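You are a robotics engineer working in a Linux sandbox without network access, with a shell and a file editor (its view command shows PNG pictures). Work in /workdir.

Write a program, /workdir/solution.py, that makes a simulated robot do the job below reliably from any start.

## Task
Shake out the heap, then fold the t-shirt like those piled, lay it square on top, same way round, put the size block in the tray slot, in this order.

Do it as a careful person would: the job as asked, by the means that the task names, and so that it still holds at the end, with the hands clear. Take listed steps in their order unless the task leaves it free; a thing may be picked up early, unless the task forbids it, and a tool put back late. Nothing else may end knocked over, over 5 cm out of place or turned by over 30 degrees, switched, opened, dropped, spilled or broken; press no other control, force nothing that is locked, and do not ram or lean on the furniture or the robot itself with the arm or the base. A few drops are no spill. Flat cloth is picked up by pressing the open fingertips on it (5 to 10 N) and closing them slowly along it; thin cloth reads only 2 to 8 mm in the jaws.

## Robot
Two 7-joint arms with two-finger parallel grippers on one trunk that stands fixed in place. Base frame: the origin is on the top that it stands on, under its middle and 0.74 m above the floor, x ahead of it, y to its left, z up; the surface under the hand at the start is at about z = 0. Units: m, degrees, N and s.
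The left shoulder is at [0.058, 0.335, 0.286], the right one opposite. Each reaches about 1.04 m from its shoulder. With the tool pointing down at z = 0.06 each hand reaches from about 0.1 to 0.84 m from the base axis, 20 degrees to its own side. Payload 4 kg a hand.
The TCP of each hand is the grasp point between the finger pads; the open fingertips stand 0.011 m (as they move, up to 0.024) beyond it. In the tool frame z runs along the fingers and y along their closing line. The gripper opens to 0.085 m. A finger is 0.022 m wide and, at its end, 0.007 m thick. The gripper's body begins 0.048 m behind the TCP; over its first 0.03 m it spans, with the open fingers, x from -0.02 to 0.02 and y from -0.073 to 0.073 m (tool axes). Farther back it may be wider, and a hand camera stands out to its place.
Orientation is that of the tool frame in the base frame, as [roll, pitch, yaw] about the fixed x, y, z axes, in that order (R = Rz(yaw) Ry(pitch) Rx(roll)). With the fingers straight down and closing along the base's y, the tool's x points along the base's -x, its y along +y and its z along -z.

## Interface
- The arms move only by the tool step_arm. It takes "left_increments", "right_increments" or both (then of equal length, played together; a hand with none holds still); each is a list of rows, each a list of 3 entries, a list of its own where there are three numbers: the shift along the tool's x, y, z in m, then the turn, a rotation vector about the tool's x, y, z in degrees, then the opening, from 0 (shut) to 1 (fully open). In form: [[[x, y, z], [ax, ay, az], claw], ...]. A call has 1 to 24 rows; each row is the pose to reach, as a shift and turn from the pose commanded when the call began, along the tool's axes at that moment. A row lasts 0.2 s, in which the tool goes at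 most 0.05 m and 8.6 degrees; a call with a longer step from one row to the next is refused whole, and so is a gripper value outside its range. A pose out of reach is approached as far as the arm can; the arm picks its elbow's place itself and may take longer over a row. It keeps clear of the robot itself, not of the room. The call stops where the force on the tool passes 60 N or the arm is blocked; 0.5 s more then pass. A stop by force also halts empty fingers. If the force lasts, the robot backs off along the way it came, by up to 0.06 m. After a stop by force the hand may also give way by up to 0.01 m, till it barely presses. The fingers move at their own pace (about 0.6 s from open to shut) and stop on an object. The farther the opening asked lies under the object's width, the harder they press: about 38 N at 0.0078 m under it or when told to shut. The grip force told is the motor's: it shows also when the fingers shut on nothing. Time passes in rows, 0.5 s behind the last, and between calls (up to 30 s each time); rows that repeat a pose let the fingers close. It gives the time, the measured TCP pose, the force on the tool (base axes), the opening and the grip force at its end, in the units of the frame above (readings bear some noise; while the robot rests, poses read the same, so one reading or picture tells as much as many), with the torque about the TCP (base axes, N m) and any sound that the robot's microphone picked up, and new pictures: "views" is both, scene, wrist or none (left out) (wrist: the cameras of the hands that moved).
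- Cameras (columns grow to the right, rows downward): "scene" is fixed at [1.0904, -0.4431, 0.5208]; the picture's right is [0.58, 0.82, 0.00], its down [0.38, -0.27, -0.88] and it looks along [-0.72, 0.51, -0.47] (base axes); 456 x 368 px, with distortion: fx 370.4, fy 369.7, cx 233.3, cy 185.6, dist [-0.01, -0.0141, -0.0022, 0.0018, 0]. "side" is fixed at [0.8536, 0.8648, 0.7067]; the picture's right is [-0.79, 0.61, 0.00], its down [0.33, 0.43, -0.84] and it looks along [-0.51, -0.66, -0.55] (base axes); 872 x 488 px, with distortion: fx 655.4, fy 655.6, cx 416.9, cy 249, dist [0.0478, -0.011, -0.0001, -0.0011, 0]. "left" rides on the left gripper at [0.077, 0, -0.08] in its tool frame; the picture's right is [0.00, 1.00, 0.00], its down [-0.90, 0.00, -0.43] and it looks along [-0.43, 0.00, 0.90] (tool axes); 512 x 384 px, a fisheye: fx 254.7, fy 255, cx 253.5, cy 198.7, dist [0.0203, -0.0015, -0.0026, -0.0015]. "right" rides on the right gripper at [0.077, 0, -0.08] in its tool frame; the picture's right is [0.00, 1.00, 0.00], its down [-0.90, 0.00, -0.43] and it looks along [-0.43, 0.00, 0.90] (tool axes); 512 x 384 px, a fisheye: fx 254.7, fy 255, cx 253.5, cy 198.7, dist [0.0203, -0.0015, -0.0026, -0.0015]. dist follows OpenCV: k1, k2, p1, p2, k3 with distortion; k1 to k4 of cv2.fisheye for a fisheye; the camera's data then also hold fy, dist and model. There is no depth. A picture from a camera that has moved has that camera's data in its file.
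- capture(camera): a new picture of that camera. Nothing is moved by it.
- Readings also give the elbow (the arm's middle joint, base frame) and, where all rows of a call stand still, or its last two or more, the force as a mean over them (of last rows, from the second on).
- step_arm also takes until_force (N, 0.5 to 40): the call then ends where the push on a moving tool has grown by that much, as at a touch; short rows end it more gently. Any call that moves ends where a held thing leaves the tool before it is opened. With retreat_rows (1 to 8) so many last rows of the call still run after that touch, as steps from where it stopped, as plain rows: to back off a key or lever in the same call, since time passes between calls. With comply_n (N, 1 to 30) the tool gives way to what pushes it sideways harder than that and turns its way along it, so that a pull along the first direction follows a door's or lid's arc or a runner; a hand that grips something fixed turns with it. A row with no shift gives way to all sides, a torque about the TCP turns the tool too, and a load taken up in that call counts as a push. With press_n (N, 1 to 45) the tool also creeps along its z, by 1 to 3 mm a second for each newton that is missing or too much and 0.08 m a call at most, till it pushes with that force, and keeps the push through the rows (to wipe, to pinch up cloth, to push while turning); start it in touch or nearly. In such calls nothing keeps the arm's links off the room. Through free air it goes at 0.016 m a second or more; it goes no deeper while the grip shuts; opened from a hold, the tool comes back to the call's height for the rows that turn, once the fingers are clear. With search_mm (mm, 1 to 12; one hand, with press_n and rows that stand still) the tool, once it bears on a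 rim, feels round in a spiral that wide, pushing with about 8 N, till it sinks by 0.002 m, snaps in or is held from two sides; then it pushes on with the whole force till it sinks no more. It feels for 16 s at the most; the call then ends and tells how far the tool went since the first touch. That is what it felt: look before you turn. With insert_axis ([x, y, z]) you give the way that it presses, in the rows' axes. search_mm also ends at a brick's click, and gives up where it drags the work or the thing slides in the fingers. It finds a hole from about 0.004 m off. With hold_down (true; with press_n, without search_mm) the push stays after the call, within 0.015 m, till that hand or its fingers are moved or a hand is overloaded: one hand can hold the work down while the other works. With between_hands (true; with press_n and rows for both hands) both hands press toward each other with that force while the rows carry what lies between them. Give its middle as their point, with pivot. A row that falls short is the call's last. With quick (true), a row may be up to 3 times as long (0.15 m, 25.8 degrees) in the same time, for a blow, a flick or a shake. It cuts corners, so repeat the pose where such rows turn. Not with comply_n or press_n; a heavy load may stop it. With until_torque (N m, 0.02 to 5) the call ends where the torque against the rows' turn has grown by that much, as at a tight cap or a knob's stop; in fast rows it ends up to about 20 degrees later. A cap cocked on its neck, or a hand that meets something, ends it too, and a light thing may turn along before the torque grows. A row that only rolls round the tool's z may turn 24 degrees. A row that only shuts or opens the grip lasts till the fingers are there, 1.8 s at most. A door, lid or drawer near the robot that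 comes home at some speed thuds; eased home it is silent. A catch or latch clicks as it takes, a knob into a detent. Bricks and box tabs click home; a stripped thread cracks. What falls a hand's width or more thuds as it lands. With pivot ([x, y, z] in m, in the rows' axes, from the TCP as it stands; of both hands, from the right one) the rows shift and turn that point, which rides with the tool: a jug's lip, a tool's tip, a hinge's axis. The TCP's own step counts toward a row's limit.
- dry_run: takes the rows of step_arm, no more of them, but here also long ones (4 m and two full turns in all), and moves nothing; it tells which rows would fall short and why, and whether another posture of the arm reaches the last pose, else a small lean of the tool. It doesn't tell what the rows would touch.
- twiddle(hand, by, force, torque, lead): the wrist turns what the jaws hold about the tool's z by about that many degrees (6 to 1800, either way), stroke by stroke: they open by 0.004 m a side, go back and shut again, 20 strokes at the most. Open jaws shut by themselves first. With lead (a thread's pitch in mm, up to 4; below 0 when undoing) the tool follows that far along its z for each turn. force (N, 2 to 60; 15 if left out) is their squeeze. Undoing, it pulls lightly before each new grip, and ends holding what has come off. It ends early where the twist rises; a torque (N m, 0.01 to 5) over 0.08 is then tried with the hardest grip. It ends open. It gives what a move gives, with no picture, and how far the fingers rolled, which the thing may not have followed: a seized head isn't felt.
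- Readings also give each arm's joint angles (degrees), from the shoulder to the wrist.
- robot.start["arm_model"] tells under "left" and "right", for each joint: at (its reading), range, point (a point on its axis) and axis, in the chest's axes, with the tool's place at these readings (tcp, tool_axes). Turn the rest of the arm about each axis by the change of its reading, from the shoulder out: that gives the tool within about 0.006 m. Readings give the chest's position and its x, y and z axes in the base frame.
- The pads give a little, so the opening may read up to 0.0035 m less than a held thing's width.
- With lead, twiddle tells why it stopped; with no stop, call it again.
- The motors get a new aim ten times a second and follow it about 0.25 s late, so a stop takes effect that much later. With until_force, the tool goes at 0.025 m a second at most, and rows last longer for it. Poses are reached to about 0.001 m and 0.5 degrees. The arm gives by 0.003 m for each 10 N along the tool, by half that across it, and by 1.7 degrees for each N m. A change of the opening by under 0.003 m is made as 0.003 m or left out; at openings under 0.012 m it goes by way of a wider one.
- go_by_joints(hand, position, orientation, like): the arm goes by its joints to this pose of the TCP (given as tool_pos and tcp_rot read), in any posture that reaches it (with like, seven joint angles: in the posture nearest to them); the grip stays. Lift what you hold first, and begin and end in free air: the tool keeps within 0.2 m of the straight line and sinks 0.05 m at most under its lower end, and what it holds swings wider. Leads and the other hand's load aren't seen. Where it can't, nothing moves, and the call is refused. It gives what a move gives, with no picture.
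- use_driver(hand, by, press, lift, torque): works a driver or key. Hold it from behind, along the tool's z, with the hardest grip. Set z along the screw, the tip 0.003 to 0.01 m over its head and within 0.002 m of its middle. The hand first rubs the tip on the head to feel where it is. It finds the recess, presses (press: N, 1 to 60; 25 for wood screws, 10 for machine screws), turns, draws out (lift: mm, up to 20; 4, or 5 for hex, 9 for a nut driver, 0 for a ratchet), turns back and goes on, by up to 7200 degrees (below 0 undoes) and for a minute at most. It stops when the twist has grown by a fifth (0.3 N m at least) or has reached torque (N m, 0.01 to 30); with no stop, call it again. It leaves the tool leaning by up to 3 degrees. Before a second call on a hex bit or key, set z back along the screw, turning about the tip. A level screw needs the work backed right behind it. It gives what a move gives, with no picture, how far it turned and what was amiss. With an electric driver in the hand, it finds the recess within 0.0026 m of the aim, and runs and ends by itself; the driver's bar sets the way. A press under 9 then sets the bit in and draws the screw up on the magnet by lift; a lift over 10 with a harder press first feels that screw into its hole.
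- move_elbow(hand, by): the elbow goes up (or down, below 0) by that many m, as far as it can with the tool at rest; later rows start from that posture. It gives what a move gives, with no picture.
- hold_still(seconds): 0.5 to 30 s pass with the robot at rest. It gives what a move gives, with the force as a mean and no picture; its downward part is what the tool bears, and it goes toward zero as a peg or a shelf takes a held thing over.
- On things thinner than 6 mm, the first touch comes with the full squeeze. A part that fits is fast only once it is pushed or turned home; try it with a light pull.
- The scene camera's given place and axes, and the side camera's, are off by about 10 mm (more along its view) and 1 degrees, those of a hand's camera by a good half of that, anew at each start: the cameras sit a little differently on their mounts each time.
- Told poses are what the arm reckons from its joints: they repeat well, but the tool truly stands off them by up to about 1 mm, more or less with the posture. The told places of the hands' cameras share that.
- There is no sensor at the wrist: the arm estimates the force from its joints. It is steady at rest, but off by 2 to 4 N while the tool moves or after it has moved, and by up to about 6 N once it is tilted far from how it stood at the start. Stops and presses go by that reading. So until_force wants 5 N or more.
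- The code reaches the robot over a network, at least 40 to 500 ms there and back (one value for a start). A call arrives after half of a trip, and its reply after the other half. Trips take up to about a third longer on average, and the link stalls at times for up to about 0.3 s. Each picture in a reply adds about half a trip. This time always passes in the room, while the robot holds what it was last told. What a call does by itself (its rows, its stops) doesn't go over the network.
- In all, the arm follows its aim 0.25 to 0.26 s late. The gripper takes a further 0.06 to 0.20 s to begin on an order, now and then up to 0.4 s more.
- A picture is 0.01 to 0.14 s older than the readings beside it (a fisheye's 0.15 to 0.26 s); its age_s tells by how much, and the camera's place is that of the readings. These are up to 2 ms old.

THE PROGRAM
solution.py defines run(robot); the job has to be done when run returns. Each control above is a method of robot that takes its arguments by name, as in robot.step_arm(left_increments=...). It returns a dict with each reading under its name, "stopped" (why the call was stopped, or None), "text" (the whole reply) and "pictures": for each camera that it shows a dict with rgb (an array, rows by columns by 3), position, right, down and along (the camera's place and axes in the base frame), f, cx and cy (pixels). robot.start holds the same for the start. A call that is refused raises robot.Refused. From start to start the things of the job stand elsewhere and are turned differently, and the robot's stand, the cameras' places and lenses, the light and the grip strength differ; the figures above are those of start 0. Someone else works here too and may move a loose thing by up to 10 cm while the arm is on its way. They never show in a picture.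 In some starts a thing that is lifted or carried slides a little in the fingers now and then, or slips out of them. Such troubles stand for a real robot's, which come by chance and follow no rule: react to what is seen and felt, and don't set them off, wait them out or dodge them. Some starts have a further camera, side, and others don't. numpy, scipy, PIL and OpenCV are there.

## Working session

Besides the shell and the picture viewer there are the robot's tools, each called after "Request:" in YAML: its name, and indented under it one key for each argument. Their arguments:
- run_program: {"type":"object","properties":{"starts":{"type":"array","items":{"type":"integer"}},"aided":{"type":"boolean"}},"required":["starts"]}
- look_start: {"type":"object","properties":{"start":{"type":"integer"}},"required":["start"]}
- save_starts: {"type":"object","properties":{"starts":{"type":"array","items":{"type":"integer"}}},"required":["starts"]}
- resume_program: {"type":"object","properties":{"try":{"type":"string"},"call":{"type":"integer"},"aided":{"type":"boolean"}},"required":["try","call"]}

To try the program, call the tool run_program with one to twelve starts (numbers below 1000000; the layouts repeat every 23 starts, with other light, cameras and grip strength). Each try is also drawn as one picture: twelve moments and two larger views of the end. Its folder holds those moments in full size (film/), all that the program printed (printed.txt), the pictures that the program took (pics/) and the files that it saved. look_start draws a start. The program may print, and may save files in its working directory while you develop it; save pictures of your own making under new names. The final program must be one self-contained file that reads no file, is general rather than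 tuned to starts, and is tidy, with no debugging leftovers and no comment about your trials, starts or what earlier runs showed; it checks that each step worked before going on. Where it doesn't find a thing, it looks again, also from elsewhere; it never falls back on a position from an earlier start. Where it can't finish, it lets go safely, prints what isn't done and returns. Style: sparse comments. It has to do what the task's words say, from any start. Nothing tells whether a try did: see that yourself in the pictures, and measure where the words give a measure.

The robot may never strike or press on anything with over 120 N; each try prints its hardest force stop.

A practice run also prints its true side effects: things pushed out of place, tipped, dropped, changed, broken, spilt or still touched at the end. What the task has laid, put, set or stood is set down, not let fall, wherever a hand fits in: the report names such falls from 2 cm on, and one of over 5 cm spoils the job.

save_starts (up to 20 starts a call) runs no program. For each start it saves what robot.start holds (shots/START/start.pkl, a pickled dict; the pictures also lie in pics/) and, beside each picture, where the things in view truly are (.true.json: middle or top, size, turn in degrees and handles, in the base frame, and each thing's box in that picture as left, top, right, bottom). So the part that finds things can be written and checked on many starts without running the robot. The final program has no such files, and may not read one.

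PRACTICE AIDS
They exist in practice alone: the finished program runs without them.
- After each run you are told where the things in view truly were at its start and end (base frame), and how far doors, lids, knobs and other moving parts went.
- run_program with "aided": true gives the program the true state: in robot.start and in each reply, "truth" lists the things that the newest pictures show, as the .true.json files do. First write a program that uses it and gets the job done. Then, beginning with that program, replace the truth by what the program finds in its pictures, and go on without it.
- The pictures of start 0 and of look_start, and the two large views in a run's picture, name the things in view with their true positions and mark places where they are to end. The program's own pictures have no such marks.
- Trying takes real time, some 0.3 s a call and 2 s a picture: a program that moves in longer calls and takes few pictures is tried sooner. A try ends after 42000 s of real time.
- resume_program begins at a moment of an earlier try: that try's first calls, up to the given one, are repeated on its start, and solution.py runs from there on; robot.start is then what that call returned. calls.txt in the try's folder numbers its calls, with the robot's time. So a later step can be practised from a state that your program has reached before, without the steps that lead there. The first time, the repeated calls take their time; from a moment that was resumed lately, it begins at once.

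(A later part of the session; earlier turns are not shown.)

View /workdir/out/v.png

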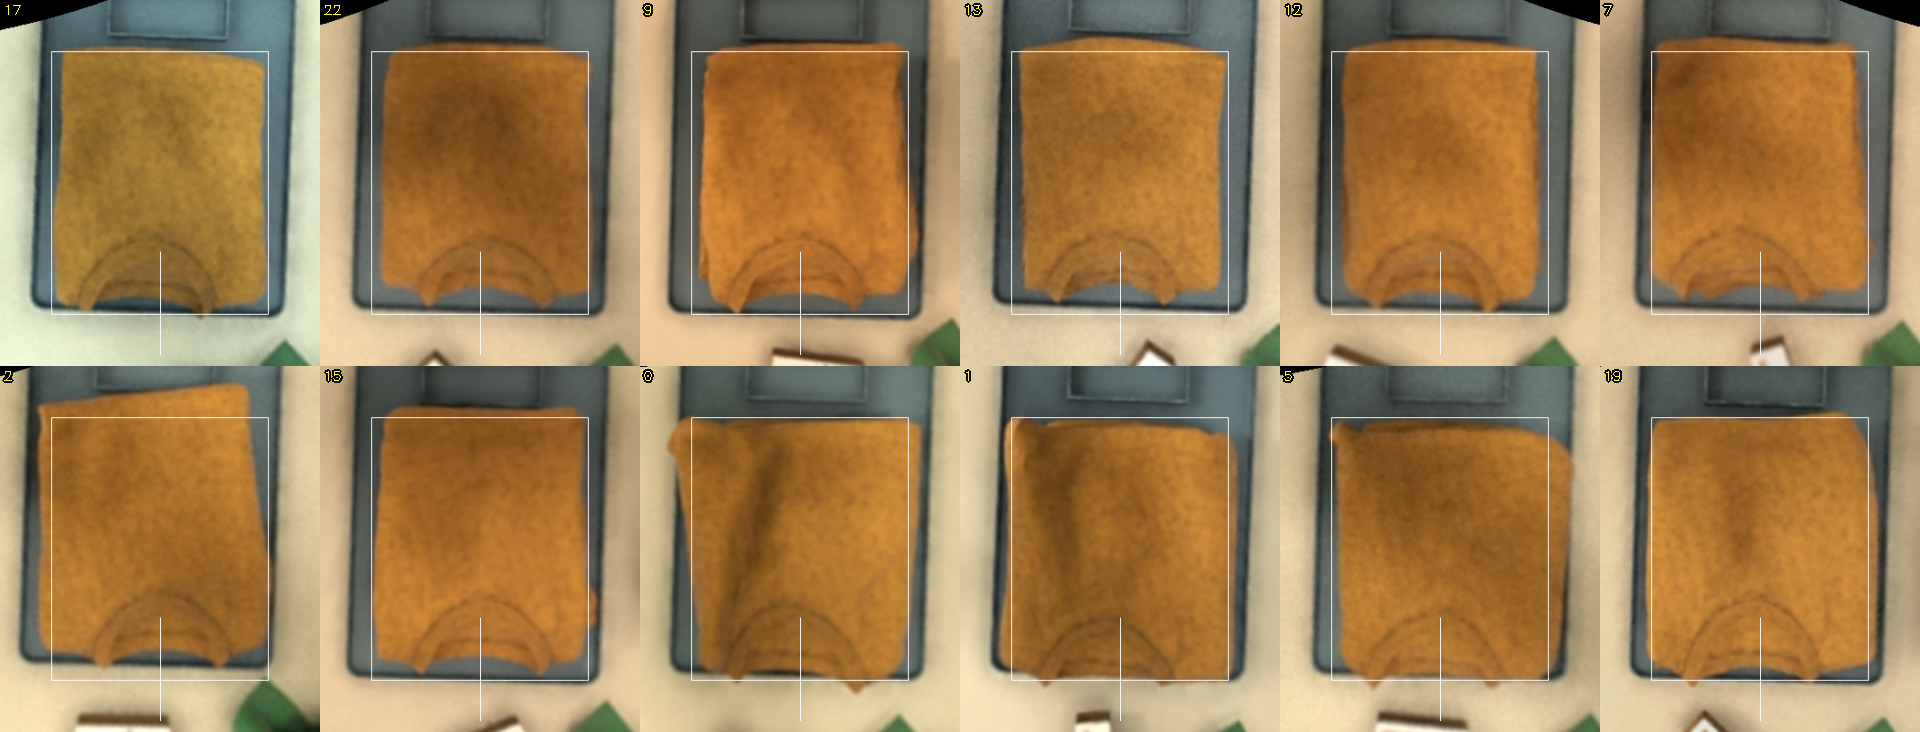

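```bash
cd /workdir && wc -l src/*.py && cat mk.sh && cat src/a_base.py src/b_view.py
```

```text
  128 src/a_base.py
   65 src/b_view.py
  188 src/c_find.py
  235 src/d_arms.py
   90 src/e_cell.py
   91 src/f_handling.py
  179 src/g_shirt.py
  119 src/h_block.py
   18 src/x1.py
   53 src/x2.py
   40 src/x3.py
   61 src/x4.py
   53 src/z_dev.py
 1320 total
#!/bin/bash
cd /workdir; cat src/[a-i]_*.py src/z_dev.py src/$1.py > solution.py
"""Shake out a t-shirt, fold it, lay it on its pile and put the size block in the tray's slot."""
from collections import namedtuple

import cv2
import numpy as np
from scipy import ndimage
from scipy.optimize import least_squares
from scipy.spatial.transform import Rotation

HANDS = ("left", "right")
OTHER = {"left": "right", "right": "left"}
SIDE = {"left": 1, "right": -1}
SHOULDER = {"left": np.array([0.06, 0.33]), "right": np.array([0.06, -0.33])}
SHOULDER_Z, UPPER_ARM, FOREARM, HAND = 0.286, 0.4208, 0.3143, 0.3335
TIP = 0.024  # shut fingertips beyond the TCP
MAST = np.array([0.0, 0.0])

TRAY_HALF, TRAY_Z = np.array([0.1625, 0.125]), 0.014
SLOT_OFFSET, SLOT_Z = 0.134, 0.004
PILE_Z = 0.046
BLOCK = np.array([0.09, 0.034, 0.022])

# Half the shirt's outline, from the back of the neck: (towards the collar, to the side).
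HALF_OUTLINE = np.array([
    (0.0, 0.0), (0.003, 0.03), (0.014, 0.051), (0.002, 0.065), (-0.029, 0.141), (-0.056, 0.2),
    (-0.096, 0.255), (-0.175, 0.197), (-0.165, 0.157), (-0.42, 0.155), (-0.42, 0.0)])
LENGTH, HALF_WIDTH = 0.42, 0.155


class Trouble(Exception):
    """A step did not work."""


def require(condition, complaint):
    if not condition:
        raise Trouble(complaint)


# ---------------------------------------------------------------- plane geometry

def norm(v):
    return np.linalg.norm(v, axis=-1)


def unit(v):
    return np.asarray(v, float) / (norm(v) + 1e-12)


def heading(v):
    return np.degrees(np.arctan2(v[1], v[0]))


def ray(angle):
    return np.array([np.cos(np.radians(angle)), np.sin(np.radians(angle))])


def nearest(angle, to, period=360.0):
    return angle + period * np.round((to - angle) / period)


class Frame(namedtuple("Frame", "origin angle")):
    """A place and a direction on the table."""

    def world(self, points):
        return self.origin + np.asarray(points, float) @ np.array([ray(self.angle), ray(self.angle + 90)])

    def local(self, points):
        return (points - self.origin) @ np.array([ray(self.angle), ray(self.angle + 90)]).T

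    def moved(self, along=0.0, across=0.0, turn=0.0):
        return Frame(self.world((along, across)), self.angle + turn)


def box_around(points):
    """The smallest rectangle: its frame, along the long side, and its size."""
    centre, size, angle = cv2.minAreaRect(np.float32(points * 1000))
    if size[0] < size[1]:
        size, angle = size[::-1], angle + 90
    return Frame(np.array(centre) / 1000, angle), np.array(size) / 1000


def box_distance(local, half, radius=0.0):
    d = np.abs(local) - half + radius
    return norm(np.maximum(d, 0)) + np.minimum(d.max(-1), 0) - radius


def resample(line, step):
    s = np.r_[0, np.cumsum(norm(np.diff(line, axis=0)))]
    t = np.linspace(0, s[-1], int(s[-1] / step) + 2)
    return np.stack([np.interp(t, s, c) for c in line.T], -1)


class Grid:
    """A square map around a place on the table."""

    def __init__(self, centre, half, step):
        self.corner, self.step = np.asarray(centre) - half, step
        t = np.arange(0, 2 * half, step)
        self.xy = self.corner + np.stack(np.meshgrid(t, t, indexing="ij"), -1)

    def sample(self, image, points, outside=0.0):
        index = np.moveaxis((points - self.corner) / self.step, -1, 0)
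        return ndimage.map_coordinates(image, index, order=1, cval=outside)

    def depth(self, mask):
        """Signed distance to the mask's edge, positive inside."""
        return (ndimage.distance_transform_edt(mask) - ndimage.distance_transform_edt(~mask)
                - np.where(mask, 0.5, -0.5)) * self.step

    def opened(self, mask, radius):
        return cv2.morphologyEx(np.uint8(mask), cv2.MORPH_OPEN, self._disc(radius)) > 0

    def closed(self, mask, radius):
        return cv2.morphologyEx(np.uint8(mask), cv2.MORPH_CLOSE, self._disc(radius)) > 0

    def _disc(self, radius):
        return cv2.getStructuringElement(cv2.MORPH_ELLIPSE, (2 * max(1, round(radius / self.step)) + 1,) * 2)

    def blobs(self, mask, least):
        """Connected parts of at least this area, the largest first."""
        _, labels, stats, _ = cv2.connectedComponentsWithStats(np.uint8(mask), connectivity=4)
        areas = stats[1:, cv2.CC_STAT_AREA] * self.step ** 2
        return [labels == i + 1 for i in np.argsort(-areas) if areas[i] >= least]

    def hull(self, mask):
        out = np.zeros(mask.shape, np.uint8)
        return cv2.fillConvexPoly(out, cv2.convexHull(cv2.findNonZero(np.uint8(mask))), 1) > 0


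# ---------------------------------------------------------------- pictures

class View:
    """A hand camera's picture, with its colours taken relative to the table's."""

    def __init__(self, picture, mount=np.zeros(6)):
        self.picture, self.mount = picture, mount
        rgb = cv2.GaussianBlur(picture["rgb"].astype(np.float32), (0, 0), 0.7) + 3
        level = np.log(rgb[..., 1])
        rough = cv2.blur(np.abs(level - cv2.GaussianBlur(level, (0, 0), 3)), (7, 7))
        red, green, blue = np.moveaxis(rgb, -1, 0)
        plain = (rough < 0.02) & (green > 70) & (green > 0.8 * red) & (blue > 0.55 * red) & (blue < 0.96 * green)
        self.rgb = rgb / (np.median(rgb[plain], axis=0) if plain.sum() > 500 else np.float32([200, 185, 145]))
        self.rough = rough

    def pose(self, mount=None):
        mount = self.mount if mount is None else mount
        axes = np.array([self.picture[k] for k in ("right", "down", "along")]).T
        return self.picture["position"] + axes @ mount[:3], axes @ Rotation.from_rotvec(mount[3:]).as_matrix()

    def _bend(self, t):
        k = self.picture["dist"]
        return 1 + k[0] * t ** 2 + k[1] * t ** 4 + k[2] * t ** 6 + k[3] * t ** 8

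    def pixels(self, xy, z):
        p = self.picture
        position, axes = self.pose()
        v = (np.concatenate([xy, np.full(xy.shape[:-1] + (1,), z)], -1) - position) @ axes
        r = norm(v[..., :2]) + 1e-9
        t = np.arctan2(r, v[..., 2])
        uv = v[..., :2] * (t * self._bend(t) / r)[..., None] * (p["f"], p["fy"]) + (p["cx"], p["cy"])
        rows, columns = self.rgb.shape[:2]
        return uv, (t < 1.05) & (uv > 2).all(-1) & (uv < (columns - 3, rows - 3)).all(-1)

    def places(self, uv, z, mount=None):
        p = self.picture
        d = (uv - (p["cx"], p["cy"])) / (p["f"], p["fy"])
        t = r = norm(d) + 1e-9
        for _ in range(4):
            t = r / self._bend(t)
        position, axes = self.pose(mount)
        rays = np.c_[d * (np.sin(t) / r)[:, None], np.cos(t)] @ axes.T
        return position[:2] + rays[:, :2] * ((z - position[2]) / rays[:, 2:])

    def plan(self, grid, z, image=None):
        """The picture as seen from above at height z; zero where it shows nothing."""
        uv, seen = self.pixels(grid.xy, z)
        out = cv2.remap(np.float32(self.rgb if image is None else image), np.float32(uv), None, cv2.INTER_LINEAR)
        out[~seen] = 0
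        return out

    def colour(self, kind):
        red, green, blue = np.moveaxis(self.rgb, -1, 0)
        if kind == "cloth":
            return (blue < 0.6 * red) & (green < 0.85 * red) & (red > 0.2)
        if kind == "tray":
            return (blue > 1.3 * red) & (blue > green) & (green > 1.05 * red) & (blue > 0.13) & (red < 0.8)
        if kind == "label":
            return (blue > 1.055 * green) & (blue > 0.8) & (red > 0.68 * blue)
        return (np.abs(np.log(blue / red)) < 0.12) & (np.abs(np.log(green / red)) < 0.07) & (green > 0.5) & (self.rough < 0.035)

    def mask(self, kind, grid, z):
        return self.plan(grid, z, self.colour(kind)) > 0.5
```

```bash
cd /workdir && cat src/c_find.py
```

```text
# ---------------------------------------------------------------- finding things

ROOM = Grid((0.45, 0.1), 1.0, 0.005)


def map_table(views):
    """How far each place of ROOM is inside the table's edge, and where the table is bare."""
    bare = np.zeros(ROOM.xy.shape[:2], bool)
    for view in views:
        for blob in ROOM.blobs(ROOM.opened(view.mask("table", ROOM, 0.0), 0.01), 0.03):
            bare |= blob
    wide = ROOM.blobs(ROOM.opened(bare, 0.065), 0.2)
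    if not wide:
        return None
    frame, size = box_around(ROOM.xy[wide[0]])
    inside = -box_distance(frame.local(ROOM.xy), size / 2)
    return inside, bare & (inside > 0)


def rough_tray(views):
    """The tray's frame, and whether all of it shows."""
    blue, cloth = (np.any([view.mask(kind, ROOM, TRAY_Z) for view in views], axis=0) for kind in ("tray", "cloth"))
    blue = ROOM.opened(blue, 0.005)
    trays = [blob & blue for blob in ROOM.blobs(ROOM.closed(blue | cloth, 0.01), 0.02)]
    trays = [tray for tray in trays if tray.sum() * ROOM.step ** 2 > 0.008 and (ROOM.hull(tray) & cloth).sum() > 400]
    if not trays:
        return None, False
    frame, size = box_around(ROOM.xy[max(trays, key=np.sum)])
    return frame, np.abs(size - 2 * TRAY_HALF).max() < 0.03


def rim_pixels(view, tray, search):
    """Pixels on the tray's outline, looked for this far to each side of where it should be."""
    steps = np.linspace(-search, search, 41)
    found = []
    for side in range(4):
        out, half = TRAY_HALF[side % 2], TRAY_HALF[1 - side % 2] - 0.025
        across = np.stack(np.meshgrid(out + steps, np.linspace(-half, half, 25)), -1)
        uv, seen = view.pixels(tray.moved(turn=90 * side).world(across), TRAY_Z)
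        red, blue = (cv2.remap(np.float32(image), np.float32(uv), None, cv2.INTER_LINEAR)
                     for image in (view.rgb[..., 0], view.colour("tray")))
        table = cv2.remap(np.float32(view.rgb[..., 2] > 0.45), np.float32(uv), None, cv2.INTER_LINEAR)
        rise = ndimage.gaussian_filter1d(red, 1.5, order=1)
        for i, k in enumerate(rise.argmax(1)):
            if seen[i].all() and 3 < k < 37 and blue[i, :k].max() > 0.9 and blue[i, k + 3:].max() < 0.5 and table[i, k + 3] > 0.9:
                weights = np.maximum(rise[i] - 0.6 * rise[i, k], 0)
                found.append(weights @ uv[i] / weights.sum())
    return np.reshape(found, (-1, 2))


def fit_tray(views, tray, tray_slack=0.05, mount_slack=0.2):
    """The tray's place from its outline; with slack in the camera's mount, the views get that corrected too."""
    mount = views[0].mount
    slack = np.r_[np.array([1, 1, 300]) * tray_slack, 0.001, 0.001, np.repeat([0.003, 0.0055], 3) * mount_slack]
    for search in (0.022, 0.012, 0.008):
        rims = [(view, rim_pixels(view, tray, search)) for view in views]
        on_sides = np.concatenate([np.abs(tray.local(view.places(uv, TRAY_Z))) > TRAY_HALF - 0.024 for view, uv in rims])
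        if on_sides.sum(0).min() < 4:
            return None

        def misses(x):
            change = x * slack
            gaps = [np.minimum(*(box_distance(tray.moved(*change[:3]).local(view.places(uv, z, mount + change[5:])), TRAY_HALF + change[3:5])
                                 for z in (0.002, TRAY_Z))) for view, uv in rims]
            return np.r_[np.concatenate(gaps) / 0.001, x]

        fit = least_squares(misses, np.zeros(11), loss="soft_l1", x_scale="jac")
        tray = tray.moved(*(fit.x * slack)[:3])
        for view in views:
            view.mount = mount + (fit.x * slack)[5:]
    return tray if np.median(np.abs(fit.fun[:-11])) < 1.5 else None


def collar_strength(view, neck, z):
    """How much darker than its surroundings the seam of a front neckline is, below this neck."""
    grid = Grid(neck.origin, 0.14, 0.001)
    level = np.log(view.plan(grid, z)[..., 0] + 0.02)
    line = cv2.GaussianBlur(level, (0, 0), 4) - cv2.GaussianBlur(level, (0, 0), 1.5)
    t = np.radians(np.linspace(-55, 55, 40))
    return max(np.percentile(grid.sample(line, neck.world(np.c_[bottom + 0.06 * (1 - np.cos(t)), side + 0.06 * np.sin(t)])), 30)
               for bottom in np.arange(-0.075, -0.038, 0.001) for side in np.arange(-0.012, 0.013, 0.002))


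def stack_outline(view, tray, z):
    """The points of the cloth that lies on the tray."""
    grid = Grid(tray.origin, 0.3, 0.0015)
    on_tray = box_distance(tray.local(grid.xy), TRAY_HALF) < 0
    for blob in grid.blobs(grid.opened(view.mask("cloth", grid, z), 0.003), 0.02):
        if (blob & on_tray).sum() * grid.step ** 2 > 0.02:
            return grid.xy[blob]
    return None


def find_pile(view, tray):
    """The pile's middle, pointing to its collar, and its size."""
    points = stack_outline(view, tray, PILE_Z - 0.004)
    if points is None:
        return None
    pile, size = box_around(points)
    ends = [pile, pile.moved(turn=180)]
    return max(ends, key=lambda end: collar_strength(view, end.moved(size[0] / 2 - 0.012), PILE_Z)), size


def find_block(view, around, reach, z=BLOCK[2]):
    grid = Grid(around, reach, max(0.0007, reach / 300))
    label = grid.opened(grid.closed(view.mask("label", grid, z), 0.005), 0.003)
    for blob in grid.blobs(label, 0.0018):
        frame, size = box_around(grid.xy[blob])
        if (np.abs(size - BLOCK[:2]).max() < 0.009 and blob.sum() * grid.step ** 2 > 0.75 * size.prod()
                and min(norm(frame.origin - foot) for foot in SHOULDER.values()) > 0.09):
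            return frame
    return None


def block_end(view, hand, z):
    """How far the end of the held block's label stands out from the fingers, on the camera's side."""
    along, across = np.arange(0.012, 0.09, 0.0005), np.linspace(-0.013, 0.013, 14)
    uv, seen = view.pixels(hand.world(np.stack(np.meshgrid(-along, across), -1)), z)
    rgb = cv2.remap(np.float32(view.rgb), np.float32(uv), None, cv2.INTER_LINEAR)
    white = (rgb[..., 2] > 1.02 * rgb[..., 1]) & (rgb[..., 0] > 0.68 * rgb[..., 2]) & (rgb[..., 0] > 0.4) & seen
    rows = ndimage.binary_closing(np.pad(white.mean(0) > 0.25, 4, "edge"), np.ones(4))[4:-4]
    return along[rows.argmin()] if rows[0] and not rows.all() else None


def both_sides(half):
    return np.r_[half[::-1] * (1, -1), half]


TOP_EDGE = np.r_[resample(both_sides(HALF_OUTLINE[:6]), 0.01), resample(both_sides(HALF_OUTLINE[:4]), 0.005)]
NECK_EDGE = resample(both_sides(np.r_[HALF_OUTLINE[:4], [(-0.004, 0.08)]]), 0.004)
HEM_EDGE = resample(both_sides(np.r_[HALF_OUTLINE[:8:-1], [(-0.25, HALF_WIDTH)]]), 0.015)
CHEST = np.array([(x, y) for x in (-0.06, -0.1, -0.14) for y in (-0.06, 0, 0.06)])


class Cloth:
    """The shirt's silhouette."""

    def __init__(self, view, grid, mask):
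        self.view, self.grid, self.mask = view, grid, mask
        self.points, self.inside = grid.xy[mask], grid.depth(mask)
        self.centre = self.points.mean(0)

    def depth(self, points):
        return self.grid.sample(self.inside, points, -1)

    def farthest(self, xy):
        reach = norm(self.points - xy)
        return self.points[reach > reach.max() - 0.004].mean(0)

    def nearest(self, xy):
        return self.points[norm(self.points - xy).argmin()]

    def inwards(self, xy):
        """The direction from a tip into the cloth."""
        reach = norm(self.points - xy)
        return unit(self.points[reach < reach.min() + 0.045].mean(0) - xy)

    def fit(self, edge, guess=None):
        """The neck's frame that lays these points on the outline, and their mean miss."""
        def misses(origins, angle):
            turned = Frame(np.zeros(2), angle).world
            return np.concatenate([self.depth(origins + turned(edge)), np.minimum(self.depth(origins + turned(CHEST)), 0)], -1)

        def cost(values):
            return np.minimum(np.abs(values), 0.02).sum(-1) / len(edge)

        starts = [np.r_[guess.origin, guess.angle]] if guess else []
        if not guess:
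            rim = self.grid.xy[self.mask & (self.inside < self.grid.step)][::2]
            for angle in range(0, 360, 4):
                costs = cost(misses(rim[:, None], angle))
                starts.append(np.r_[rim[costs.argmin()], angle, costs.min()])
            starts = sorted(starts, key=lambda start: start[3])[:6]
        fits = [least_squares(lambda x: misses(x[:2], x[2]), start[:3], loss="cauchy", f_scale=0.003, x_scale=(1, 1, 300)) for start in starts]
        best = min(fits, key=lambda fit: cost(fit.fun))
        return Frame(best.x[:2], best.x[2]), cost(best.fun)


def find_cloth(view, table, tray, around, z=0.006):
    """The shirt where it lies on the table."""
    grid = Grid(around, 0.55, 0.002)
    inside = ROOM.sample(table, grid.xy, -1)
    cloth = view.mask("cloth", grid, z) & (box_distance(tray.local(grid.xy), TRAY_HALF) > 0)
    for blob in grid.blobs(grid.opened(cloth, 0.003), 0.008):
        if np.mean(inside[blob] > 0) > 0.7:
            return Cloth(view, grid, ndimage.binary_fill_holes(blob))
    return None
```

```bash
cd /workdir && cat src/d_arms.py src/e_cell.py
```

```text
# ---------------------------------------------------------------- the arms
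# A hand's pose is (x, y, z of the shut fingertips, yaw, lean x, lean y, opening); the lean is
# the angle from straight down, in the direction that the fingers point. Pairs are (left, right).

# The hand as balls (x, y, z in the tool's axes from the fingertips, radius): fingers, knuckles,
# palm, camera, the bar above the camera, wrist.
HAND_BALLS = np.array([
    (0, 0, -0.045, 0.028), (0, 0.04, -0.095, 0.026), (0, -0.04, -0.095, 0.026), (0, 0, -0.14, 0.044),
    (0.078, 0, -0.12, 0.024), (0.058, 0.03, -0.178, 0.022), (0.058, -0.03, -0.178, 0.022),
    (0, 0, -0.2, 0.046), (0, 0, -0.265, 0.048), (0, 0, -HAND, 0.058)])
RADII = np.r_[HAND_BALLS[:, 3], [0.05] * 3, [0.06] * 5]
# The robot's fixed parts as (frame, half size, height).
FIXED = [(Frame(np.array([-0.02, 0.0]), 0), np.array([0.078, 0.033]), 0.105),
         (Frame(np.array([-0.03, 0.0]), 0), np.array([0.04, 0.02]), 1.0),
         *((Frame(foot, 0), np.array([0.045, 0.045]), 0.33) for foot in SHOULDER.values())]
MARGIN = 0.012


def tool_axes(pose):
    flat = np.reshape(pose, (-1, pose.shape[-1]))
    tilt = Rotation.from_rotvec(np.c_[flat[:, 5], -flat[:, 4], 0 * flat[:, 0]], degrees=True)
    spin = Rotation.from_rotvec(flat[:, 3:4] * (0, 0, 1), degrees=True)
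    return ((tilt * spin).as_matrix() * (-1, 1, -1)).reshape(pose.shape[:-1] + (3, 3))


def easy_yaw(hand, xy):
    """The yaw at which the last joint stands in the middle of its range."""
    return heading(np.moveaxis(xy - SHOULDER[hand], -1, 0)) - 180


def arm_model(hand, pose):
    """The arm's balls with its elbow up, and by how much the pose lies beyond its joints' reach."""
    axes = tool_axes(pose)
    balls = pose[..., None, :3] + HAND_BALLS[:, :3] @ np.swapaxes(axes, -1, -2)
    shoulder, wrist = np.r_[SHOULDER[hand], SHOULDER_Z], balls[..., -1, :]
    span = norm(wrist - shoulder)[..., None]
    line = (wrist - shoulder) / span
    up = (0, 0, 1) - line * line[..., 2:]
    along = np.minimum((UPPER_ARM ** 2 - FOREARM ** 2 + span ** 2) / (2 * span), UPPER_ARM)
    elbow = shoulder + along * line + np.sqrt(UPPER_ARM ** 2 - along ** 2) * up / norm(up)[..., None]
    links = [wrist + t * (elbow - wrist) for t in (0.25, 0.5, 0.75, 1)] + [elbow + t * (shoulder - elbow) for t in (0.25, 0.5, 0.75, 1)]
    bend = np.sum((wrist - elbow) * axes[..., 2], -1) / FOREARM
    beyond = np.stack([span[..., 0] - 0.715, 0.265 - span[..., 0], 0.17 - norm(wrist[..., :2] - SHOULDER[hand]),
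                       (-0.3 - bend) / 4], -1)
    return np.concatenate([balls, np.stack(links, -2)], -2), np.maximum(beyond, 0)


def strains(pair, boxes):
    """All that is wrong with a pair of poses, in metres."""
    (left, far_left), (right, far_right) = (arm_model(hand, pair[..., i, :]) for i, hand in enumerate(HANDS))
    squares = np.sum(left ** 2, -1)[..., None] + np.sum(right ** 2, -1)[..., None, :] - 2 * left @ np.swapaxes(right, -1, -2)
    overlap = RADII[:, None] + RADII + MARGIN - np.sqrt(np.maximum(squares, 0))
    hands = np.concatenate([arm[..., :len(HAND_BALLS), :] for arm in (left, right)], -2)
    gaps = [hands[..., 2]] + [norm(np.maximum(np.stack([box_distance(frame.local(hands[..., :2]), half), hands[..., 2] - top], -1), 0))
                              for frame, half, top in boxes]
    touch = np.tile(HAND_BALLS[:, 3], 2) + 0.006 - np.min(gaps, axis=0)
    return np.concatenate([far_left, far_right, norm(np.maximum(overlap, 0)), np.maximum(touch, 0)], -1)


def relax(pairs, boxes, moving=(1, 1), level=0.0):
    """Lean the hands from these poses just as far as reach and clearance ask; also gives what that costs.

    Where level is 1 the fingers' closing line is kept level.
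    """
    wish, pairs = pairs[..., 4:6].copy(), pairs.copy()
    closing = np.stack([-np.sin(np.radians(pairs[..., 3])), np.cos(np.radians(pairs[..., 3]))], -1)
    level = np.asarray(level, float)[..., None]

    def misses(p):
        lean = p[..., 4:6] - wish
        return np.concatenate([lean.reshape(lean.shape[:-2] + (4,)) / 15, np.sum(lean * closing, -1) * level,
                               strains(p, boxes) / 0.002], -1)

    nudges = np.zeros((5,) + (1,) * (pairs.ndim - 2) + pairs.shape[-2:])
    for k in range(4):
        nudges[k + 1, ..., k // 2, 4 + k % 2] = 0.2 * moving[k // 2]
    best, least = pairs.copy(), np.full(pairs.shape[:-2], np.inf)
    for limit in (15, 15, 15, 10, 8, 5, 3, 2, 1, 0.5, 0):
        r = misses(pairs + nudges)
        cost = np.sum(r[0] ** 2, -1)
        best, least = np.where((cost < least)[..., None, None], pairs, best), np.minimum(cost, least)
        if least.max() < 1e-9:
            break
        slope = np.moveaxis((r[1:] - r[0]) / 0.2, 0, -2)
        change = -np.linalg.solve(slope @ np.swapaxes(slope, -1, -2) + 0.002 * np.eye(4), slope @ r[0][..., None])[..., 0]
        change *= np.minimum(1, limit / (norm(change)[..., None] + 1e-9))
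        pairs[..., 4:6] += change.reshape(wish.shape)
    return best, least


def at(xy=(None, None), z=None, yaw=None, claw=None, lean=(None, None)):
    """A waypoint. What is left out stays as it is; the lean is then the least that will do."""
    return np.array([*xy, z, yaw, *lean, claw], float)


class Arms:
    def __init__(self, robot):
        self.robot, self.state = robot, robot.start
        self.claw = {hand: min(1.0, self.width(hand) / 0.085) * (self.width(hand) > 0.02) for hand in HANDS}
        self.boxes = list(FIXED)

    def width(self, hand):
        return self.state[hand + "_gripper_width"]

    def holds(self, hand):
        return self.claw[hand] == 0 and self.width(hand) > 0.001

    def axes(self, hand):
        return Rotation.from_euler("xyz", self.state[hand + "_tcp_rot"], degrees=True).as_matrix()

    def pose(self, hand):
        axes = self.axes(hand)
        tip = self.state[hand + "_tool_pos"] + TIP * axes[:, 2]
        lean = unit(axes[:2, 2]) * np.degrees(np.arccos(np.clip(-axes[2, 2], -1, 1)))
        yaw = heading(Rotation.from_rotvec([lean[1], -lean[0], 0], degrees=True).inv().apply(-axes[:, 0]))
        wrist = tip[:2] - HAND * axes[:2, 2]
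        yaw = nearest(yaw, easy_yaw(hand, wrist) - SIDE[hand] * self.state[hand + "_joint angles"][6])
        return np.r_[tip, yaw, lean, self.claw[hand]]

    def pair(self):
        return np.array([self.pose(hand) for hand in HANDS])

    def play(self, rows, hands, **options):
        for first in range(0, len(rows), 24):
            call = {}
            for hand in hands:
                path, axes = rows[first:first + 24, HANDS.index(hand)], self.axes(hand)
                goals = tool_axes(path)
                shifts = (path[:, :3] - TIP * goals[..., 2] - self.state[hand + "_tool_pos"]) @ axes
                turns = Rotation.from_matrix(axes.T @ goals).as_rotvec(degrees=True)
                call[hand + "_increments"] = [[s.tolist(), t.tolist(), float(np.clip(c, 0, 1))] for s, t, c in zip(shifts, turns, path[:, 6])]
                self.claw[hand] = path[-1, 6]
            self.state = self.robot.step_arm(**call, **options)
            if self.state["stopped"]:
                return False
        return True

    def route(self, ways, pace):
        """Rows through the waypoints; pace 1 is the most that a plain row may do."""
        moving = [hand in ways for hand in HANDS]
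        corners = [self.pair()]
        for k in range(max(map(len, ways.values()))):
            goal = np.array([ways[hand][k] if k < len(ways.get(hand, ())) else at() for hand in HANDS])
            shifted = ~np.isnan(goal[:, :3]).all(1)
            goal[shifted, 4:6] = np.nan_to_num(goal[shifted, 4:6])
            corners.append(np.where(np.isnan(goal), corners[-1], goal))
            if shifted.any():
                corners[-1] = relax(corners[-1], self.boxes, shifted)[0]
        corners = np.array(corners)
        t = np.linspace(0, 1, 9)[:, None, None]
        legs = corners[:-1, None] + t * np.diff(corners, axis=0)[:, None]
        legs[:, 1:-1] = relax(legs[:, 1:-1], self.boxes, moving)[0]
        rows = []
        for leg in legs:
            step = np.diff(leg, axis=0)
            turn = 1.06 * norm(step[..., 3:6])
            effort = np.maximum((norm(step[..., :3]) + TIP * np.radians(norm(step[..., 4:6]))) / 0.048, turn / 8.3).max(1) / pace
            done = np.r_[0, np.cumsum(effort + 1e-6)]
            marks = np.linspace(0, done[-1], int(np.ceil(done[-1])) + 1)[1:]
            rows.append(np.stack([np.interp(marks, done, column) for column in leg.reshape(9, -1).T], -1))
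        return np.concatenate(rows).reshape(-1, 2, 7)

    def move(self, pace=1.0, until_force=None, **ways):
        """Move the named hands through their waypoints together; says whether nothing stopped them."""
        ways = {hand: np.atleast_2d(way) for hand, way in ways.items()}
        options = {"until_force": until_force} if until_force else {"quick": True} if pace > 1 else {}
        return self.play(self.route(ways, pace), list(ways), **options)

    def unwind(self, hand, xy, z):
        """Go there by the joints, into the posture with the elbow up and the camera outwards."""
        pair = self.pair()
        i = HANDS.index(hand)
        pair[i] = at(xy, z, -180, 1, (0, 0))
        pose = relax(pair, self.boxes, np.eye(2)[i])[0][i]
        axes, balls = tool_axes(pose), arm_model(hand, pose)[0]
        wrist, elbow = balls[len(HAND_BALLS) - 1], balls[len(HAND_BALLS) + 3]
        outwards = easy_yaw(hand, wrist[:2]) + 180
        slopes = [np.degrees(np.arctan2(link[:2] @ ray(outwards), link[2]))
                  for link in (elbow - np.r_[SHOULDER[hand], SHOULDER_Z], wrist - elbow, axes[:, 2])]
        like = [-SIDE[hand] * outwards, slopes[0], 0, slopes[1] - slopes[0], 0, (slopes[2] - slopes[1]) % 360, SIDE[hand] * outwards]
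        try:
            self.state = self.robot.go_by_joints(hand=hand, position=(pose[:3] - TIP * axes[:, 2]).tolist(), like=np.array(like).tolist(),
                                                 orientation=Rotation.from_matrix(axes).as_euler("xyz", degrees=True).tolist())
        except self.robot.Refused:
            self.move(2, **{hand: pose})

    def pinch(self, poses, opening, press):
        """Press the open fingertips on the cloth and close them along it."""
        ways = {}
        for hand, pose in poses.items():
            start = back_off(np.r_[pose[:6], opening], 0.002 + 0.011 * np.tan(np.radians(norm(pose[4:6]))))
            near = back_off(start, 0.035)
            ways[hand] = [at(near[:2], pose[2] + 0.11, near[3], opening, near[4:6]), near, start]
        self.move(2.3, **{hand: way[:2] for hand, way in ways.items()})
        self.move(**{hand: way[2] for hand, way in ways.items()})
        rows = np.tile(self.pair(), (9, 1, 1))
        rows[:, :, 6] = opening * np.array([1, 1, 1, 1, 0.75, 0.5, 0.25, 0, 0])[:, None]
        self.play(rows, list(poses), press_n=press)

    def choose(self, stages, closing=None, level=(1,), yaws=None):
        """The best poses at the first of some stages, and what they cost.

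        A stage gives each hand that takes part its (x, y, z, turn since the first stage).
        closing gives the direction in which a hand's fingers had best close.
        """
        hands = list(stages[0])
        options = []
        for hand in HANDS:
            if hand not in hands:
                options.append([(self.pose(hand)[3], 0.0)])
                continue
            ease = np.array([easy_yaw(hand, stage[hand][:2]) - stage[hand][3] for stage in stages])
            wanted = closing[hand] - 90 if closing else 0.0
            tried = np.arange(-540, 90, yaws or 22.5) + wanted % (yaws or 22.5)
            twist = np.abs(tried[:, None] - ease).max(1)
            cost = (twist / 100) ** 2 + np.maximum(twist - 150, 0) ** 2 / 50 + 10 * bool(closing) * np.sin(np.radians(tried - wanted)) ** 2
            options.append([(tried[k], cost[k]) for k in np.argsort(cost)[:9]])
        combos = np.array([(left, right) for left in options[0] for right in options[1]])
        pairs = np.tile(self.pair(), (len(combos), len(stages), 1, 1))
        for hand in hands:
            i = HANDS.index(hand)
            pairs[:, :, i, :4] = [stage[hand] for stage in stages]
            pairs[:, :, i, 3] += combos[:, i, :1]
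            pairs[:, :, i, 4:6] = 0
        flat = np.r_[level, np.zeros(len(stages) - len(level))]
        pairs, cost = relax(pairs, self.boxes, [hand in hands for hand in HANDS], flat)
        cost = cost[:, 0] + cost[:, 1:].sum(1) * 0.3 + combos[..., 1].sum(1)
        return {hand: pairs[cost.argmin(), 0, HANDS.index(hand)] for hand in hands}, cost.min()


def back_off(pose, distance):
    """The pose drawn back along the fingers."""
    return np.r_[pose[:3] - distance * tool_axes(pose)[:, 2], pose[3:]]


# ---------------------------------------------------------------- looking round

class Cell:
    """What is known about the table, and the looks that find it out."""

    def __init__(self, robot):
        self.robot, self.arms = robot, Arms(robot)
        self.mount = {hand: np.zeros(6) for hand in HANDS}
        self.table = self.bare = self.tray = self.pile = self.pile_size = self.block = None

    def snap(self, hand):
        return View(self.robot.capture(camera=hand)["pictures"][hand], self.mount[hand])

    def viewpoint(self, hand, xy, distance, turn=0.0):
        """The most upright pose that has this place in the clear middle of the hand's picture."""
        outwards = unit(xy - SHOULDER[hand])
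        poses = np.array([[0, 0, 0, easy_yaw(hand, xy) + turn, *(lean * outwards), 1] for lean in range(-40, 50, 2)], float)
        poses[:, :3] = np.r_[xy, 0] - tool_axes(poses) @ (0.077 - 0.13 * distance, 0, distance - 0.104)
        cost = norm(poses[:, 4:6]) + 5000 * arm_model(hand, poses)[1].sum(1)
        return poses[cost.argmin()]

    def rest(self, hand):
        """A pose that is out of the way."""
        return at((0.36, 0.68 if hand == "left" else -0.42), 0.36, -150 if hand == "left" else -190, 1)

    def look(self, hand, xy, distance, turn=0.0):
        """Look at a place; the other hand makes way unless it holds something."""
        ways = {hand: [self.viewpoint(hand, np.asarray(xy), distance, turn), at()]}
        if not self.arms.holds(OTHER[hand]):
            ways[OTHER[hand]] = [self.rest(OTHER[hand])]
        low = [h for h in ways if self.arms.pose(h)[2] < 0.13]
        for h in ways if low else ():
            ways[h].insert(0, at(z=0.15) if h in low else at())
        self.arms.move(2.3, **ways)
        return self.snap(hand)

    def survey(self):
        views = []
        for hand in HANDS:
            self.arms.unwind(hand, (0.5, 0.42 if hand == "left" else -0.3), 0.4)
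        for x, yaw in ((0.5, -180), (0.33, -135), (0.58, -225)):
            self.arms.move(2.3, left=[at((x, 0.42), 0.4, -360 - yaw), at()], right=[at((x, -0.25), 0.4, yaw), at()])
            views += [self.snap(hand) for hand in HANDS]
            table, (tray, _) = map_table(views), rough_tray(views)
            if len(views) > 2 and table and tray:
                break
        else:
            raise Trouble("the table with the tray was not found")
        views += self.calibrate(tray)
        views.append(self.look("left", self.tray.origin, 0.45))
        if fit_tray(views[-1:], self.tray, tray_slack=0.001, mount_slack=1):
            self.mount["left"] = views[-1].mount
        self.table, self.bare = map_table(views)
        self.block = next(filter(None, (find_block(view, self.tray.origin, 0.5) for view in views[::-1])), None)
        self.look_at_pile()

    def calibrate(self, tray):
        """Look at the tray with the wrist turned three ways, to learn how the camera is mounted."""
        for distance in (0.46, 0.55, 0.42):
            views = [self.look("right", tray.origin, distance)]
            seen, whole = rough_tray(views)
            tray = seen or tray
            if whole:
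                views += [self.look("right", tray.origin, 0.36, turn) for turn in (-85, 85)]
                self.tray = fit_tray(views, tray, mount_slack=1)
                if self.tray:
                    self.mount["right"] = views[0].mount
                    return views
        raise Trouble("the tray could not be measured")

    def look_at_pile(self):
        for distance, turn in ((0.42, 0), (0.55, 40), (0.55, -40)):
            view = self.look("right", self.tray.origin, distance, turn)
            tray, whole = rough_tray([view])
            tray = fit_tray([view], tray) if whole else None
            found = tray and find_pile(view, tray)
            if found:
                self.pile, self.pile_size = found
                slot_is_ahead = tray.local(self.pile.origin)[0] < 0
                self.tray = tray.moved(turn=0 if slot_is_ahead else 180)
                return view
            self.tray = rough_tray([view])[0] or self.tray
        raise Trouble("the pile was not found")

    def refresh_tray(self, view):
        tray = fit_tray([view], self.tray)
        self.tray = tray or self.tray
        return tray
```

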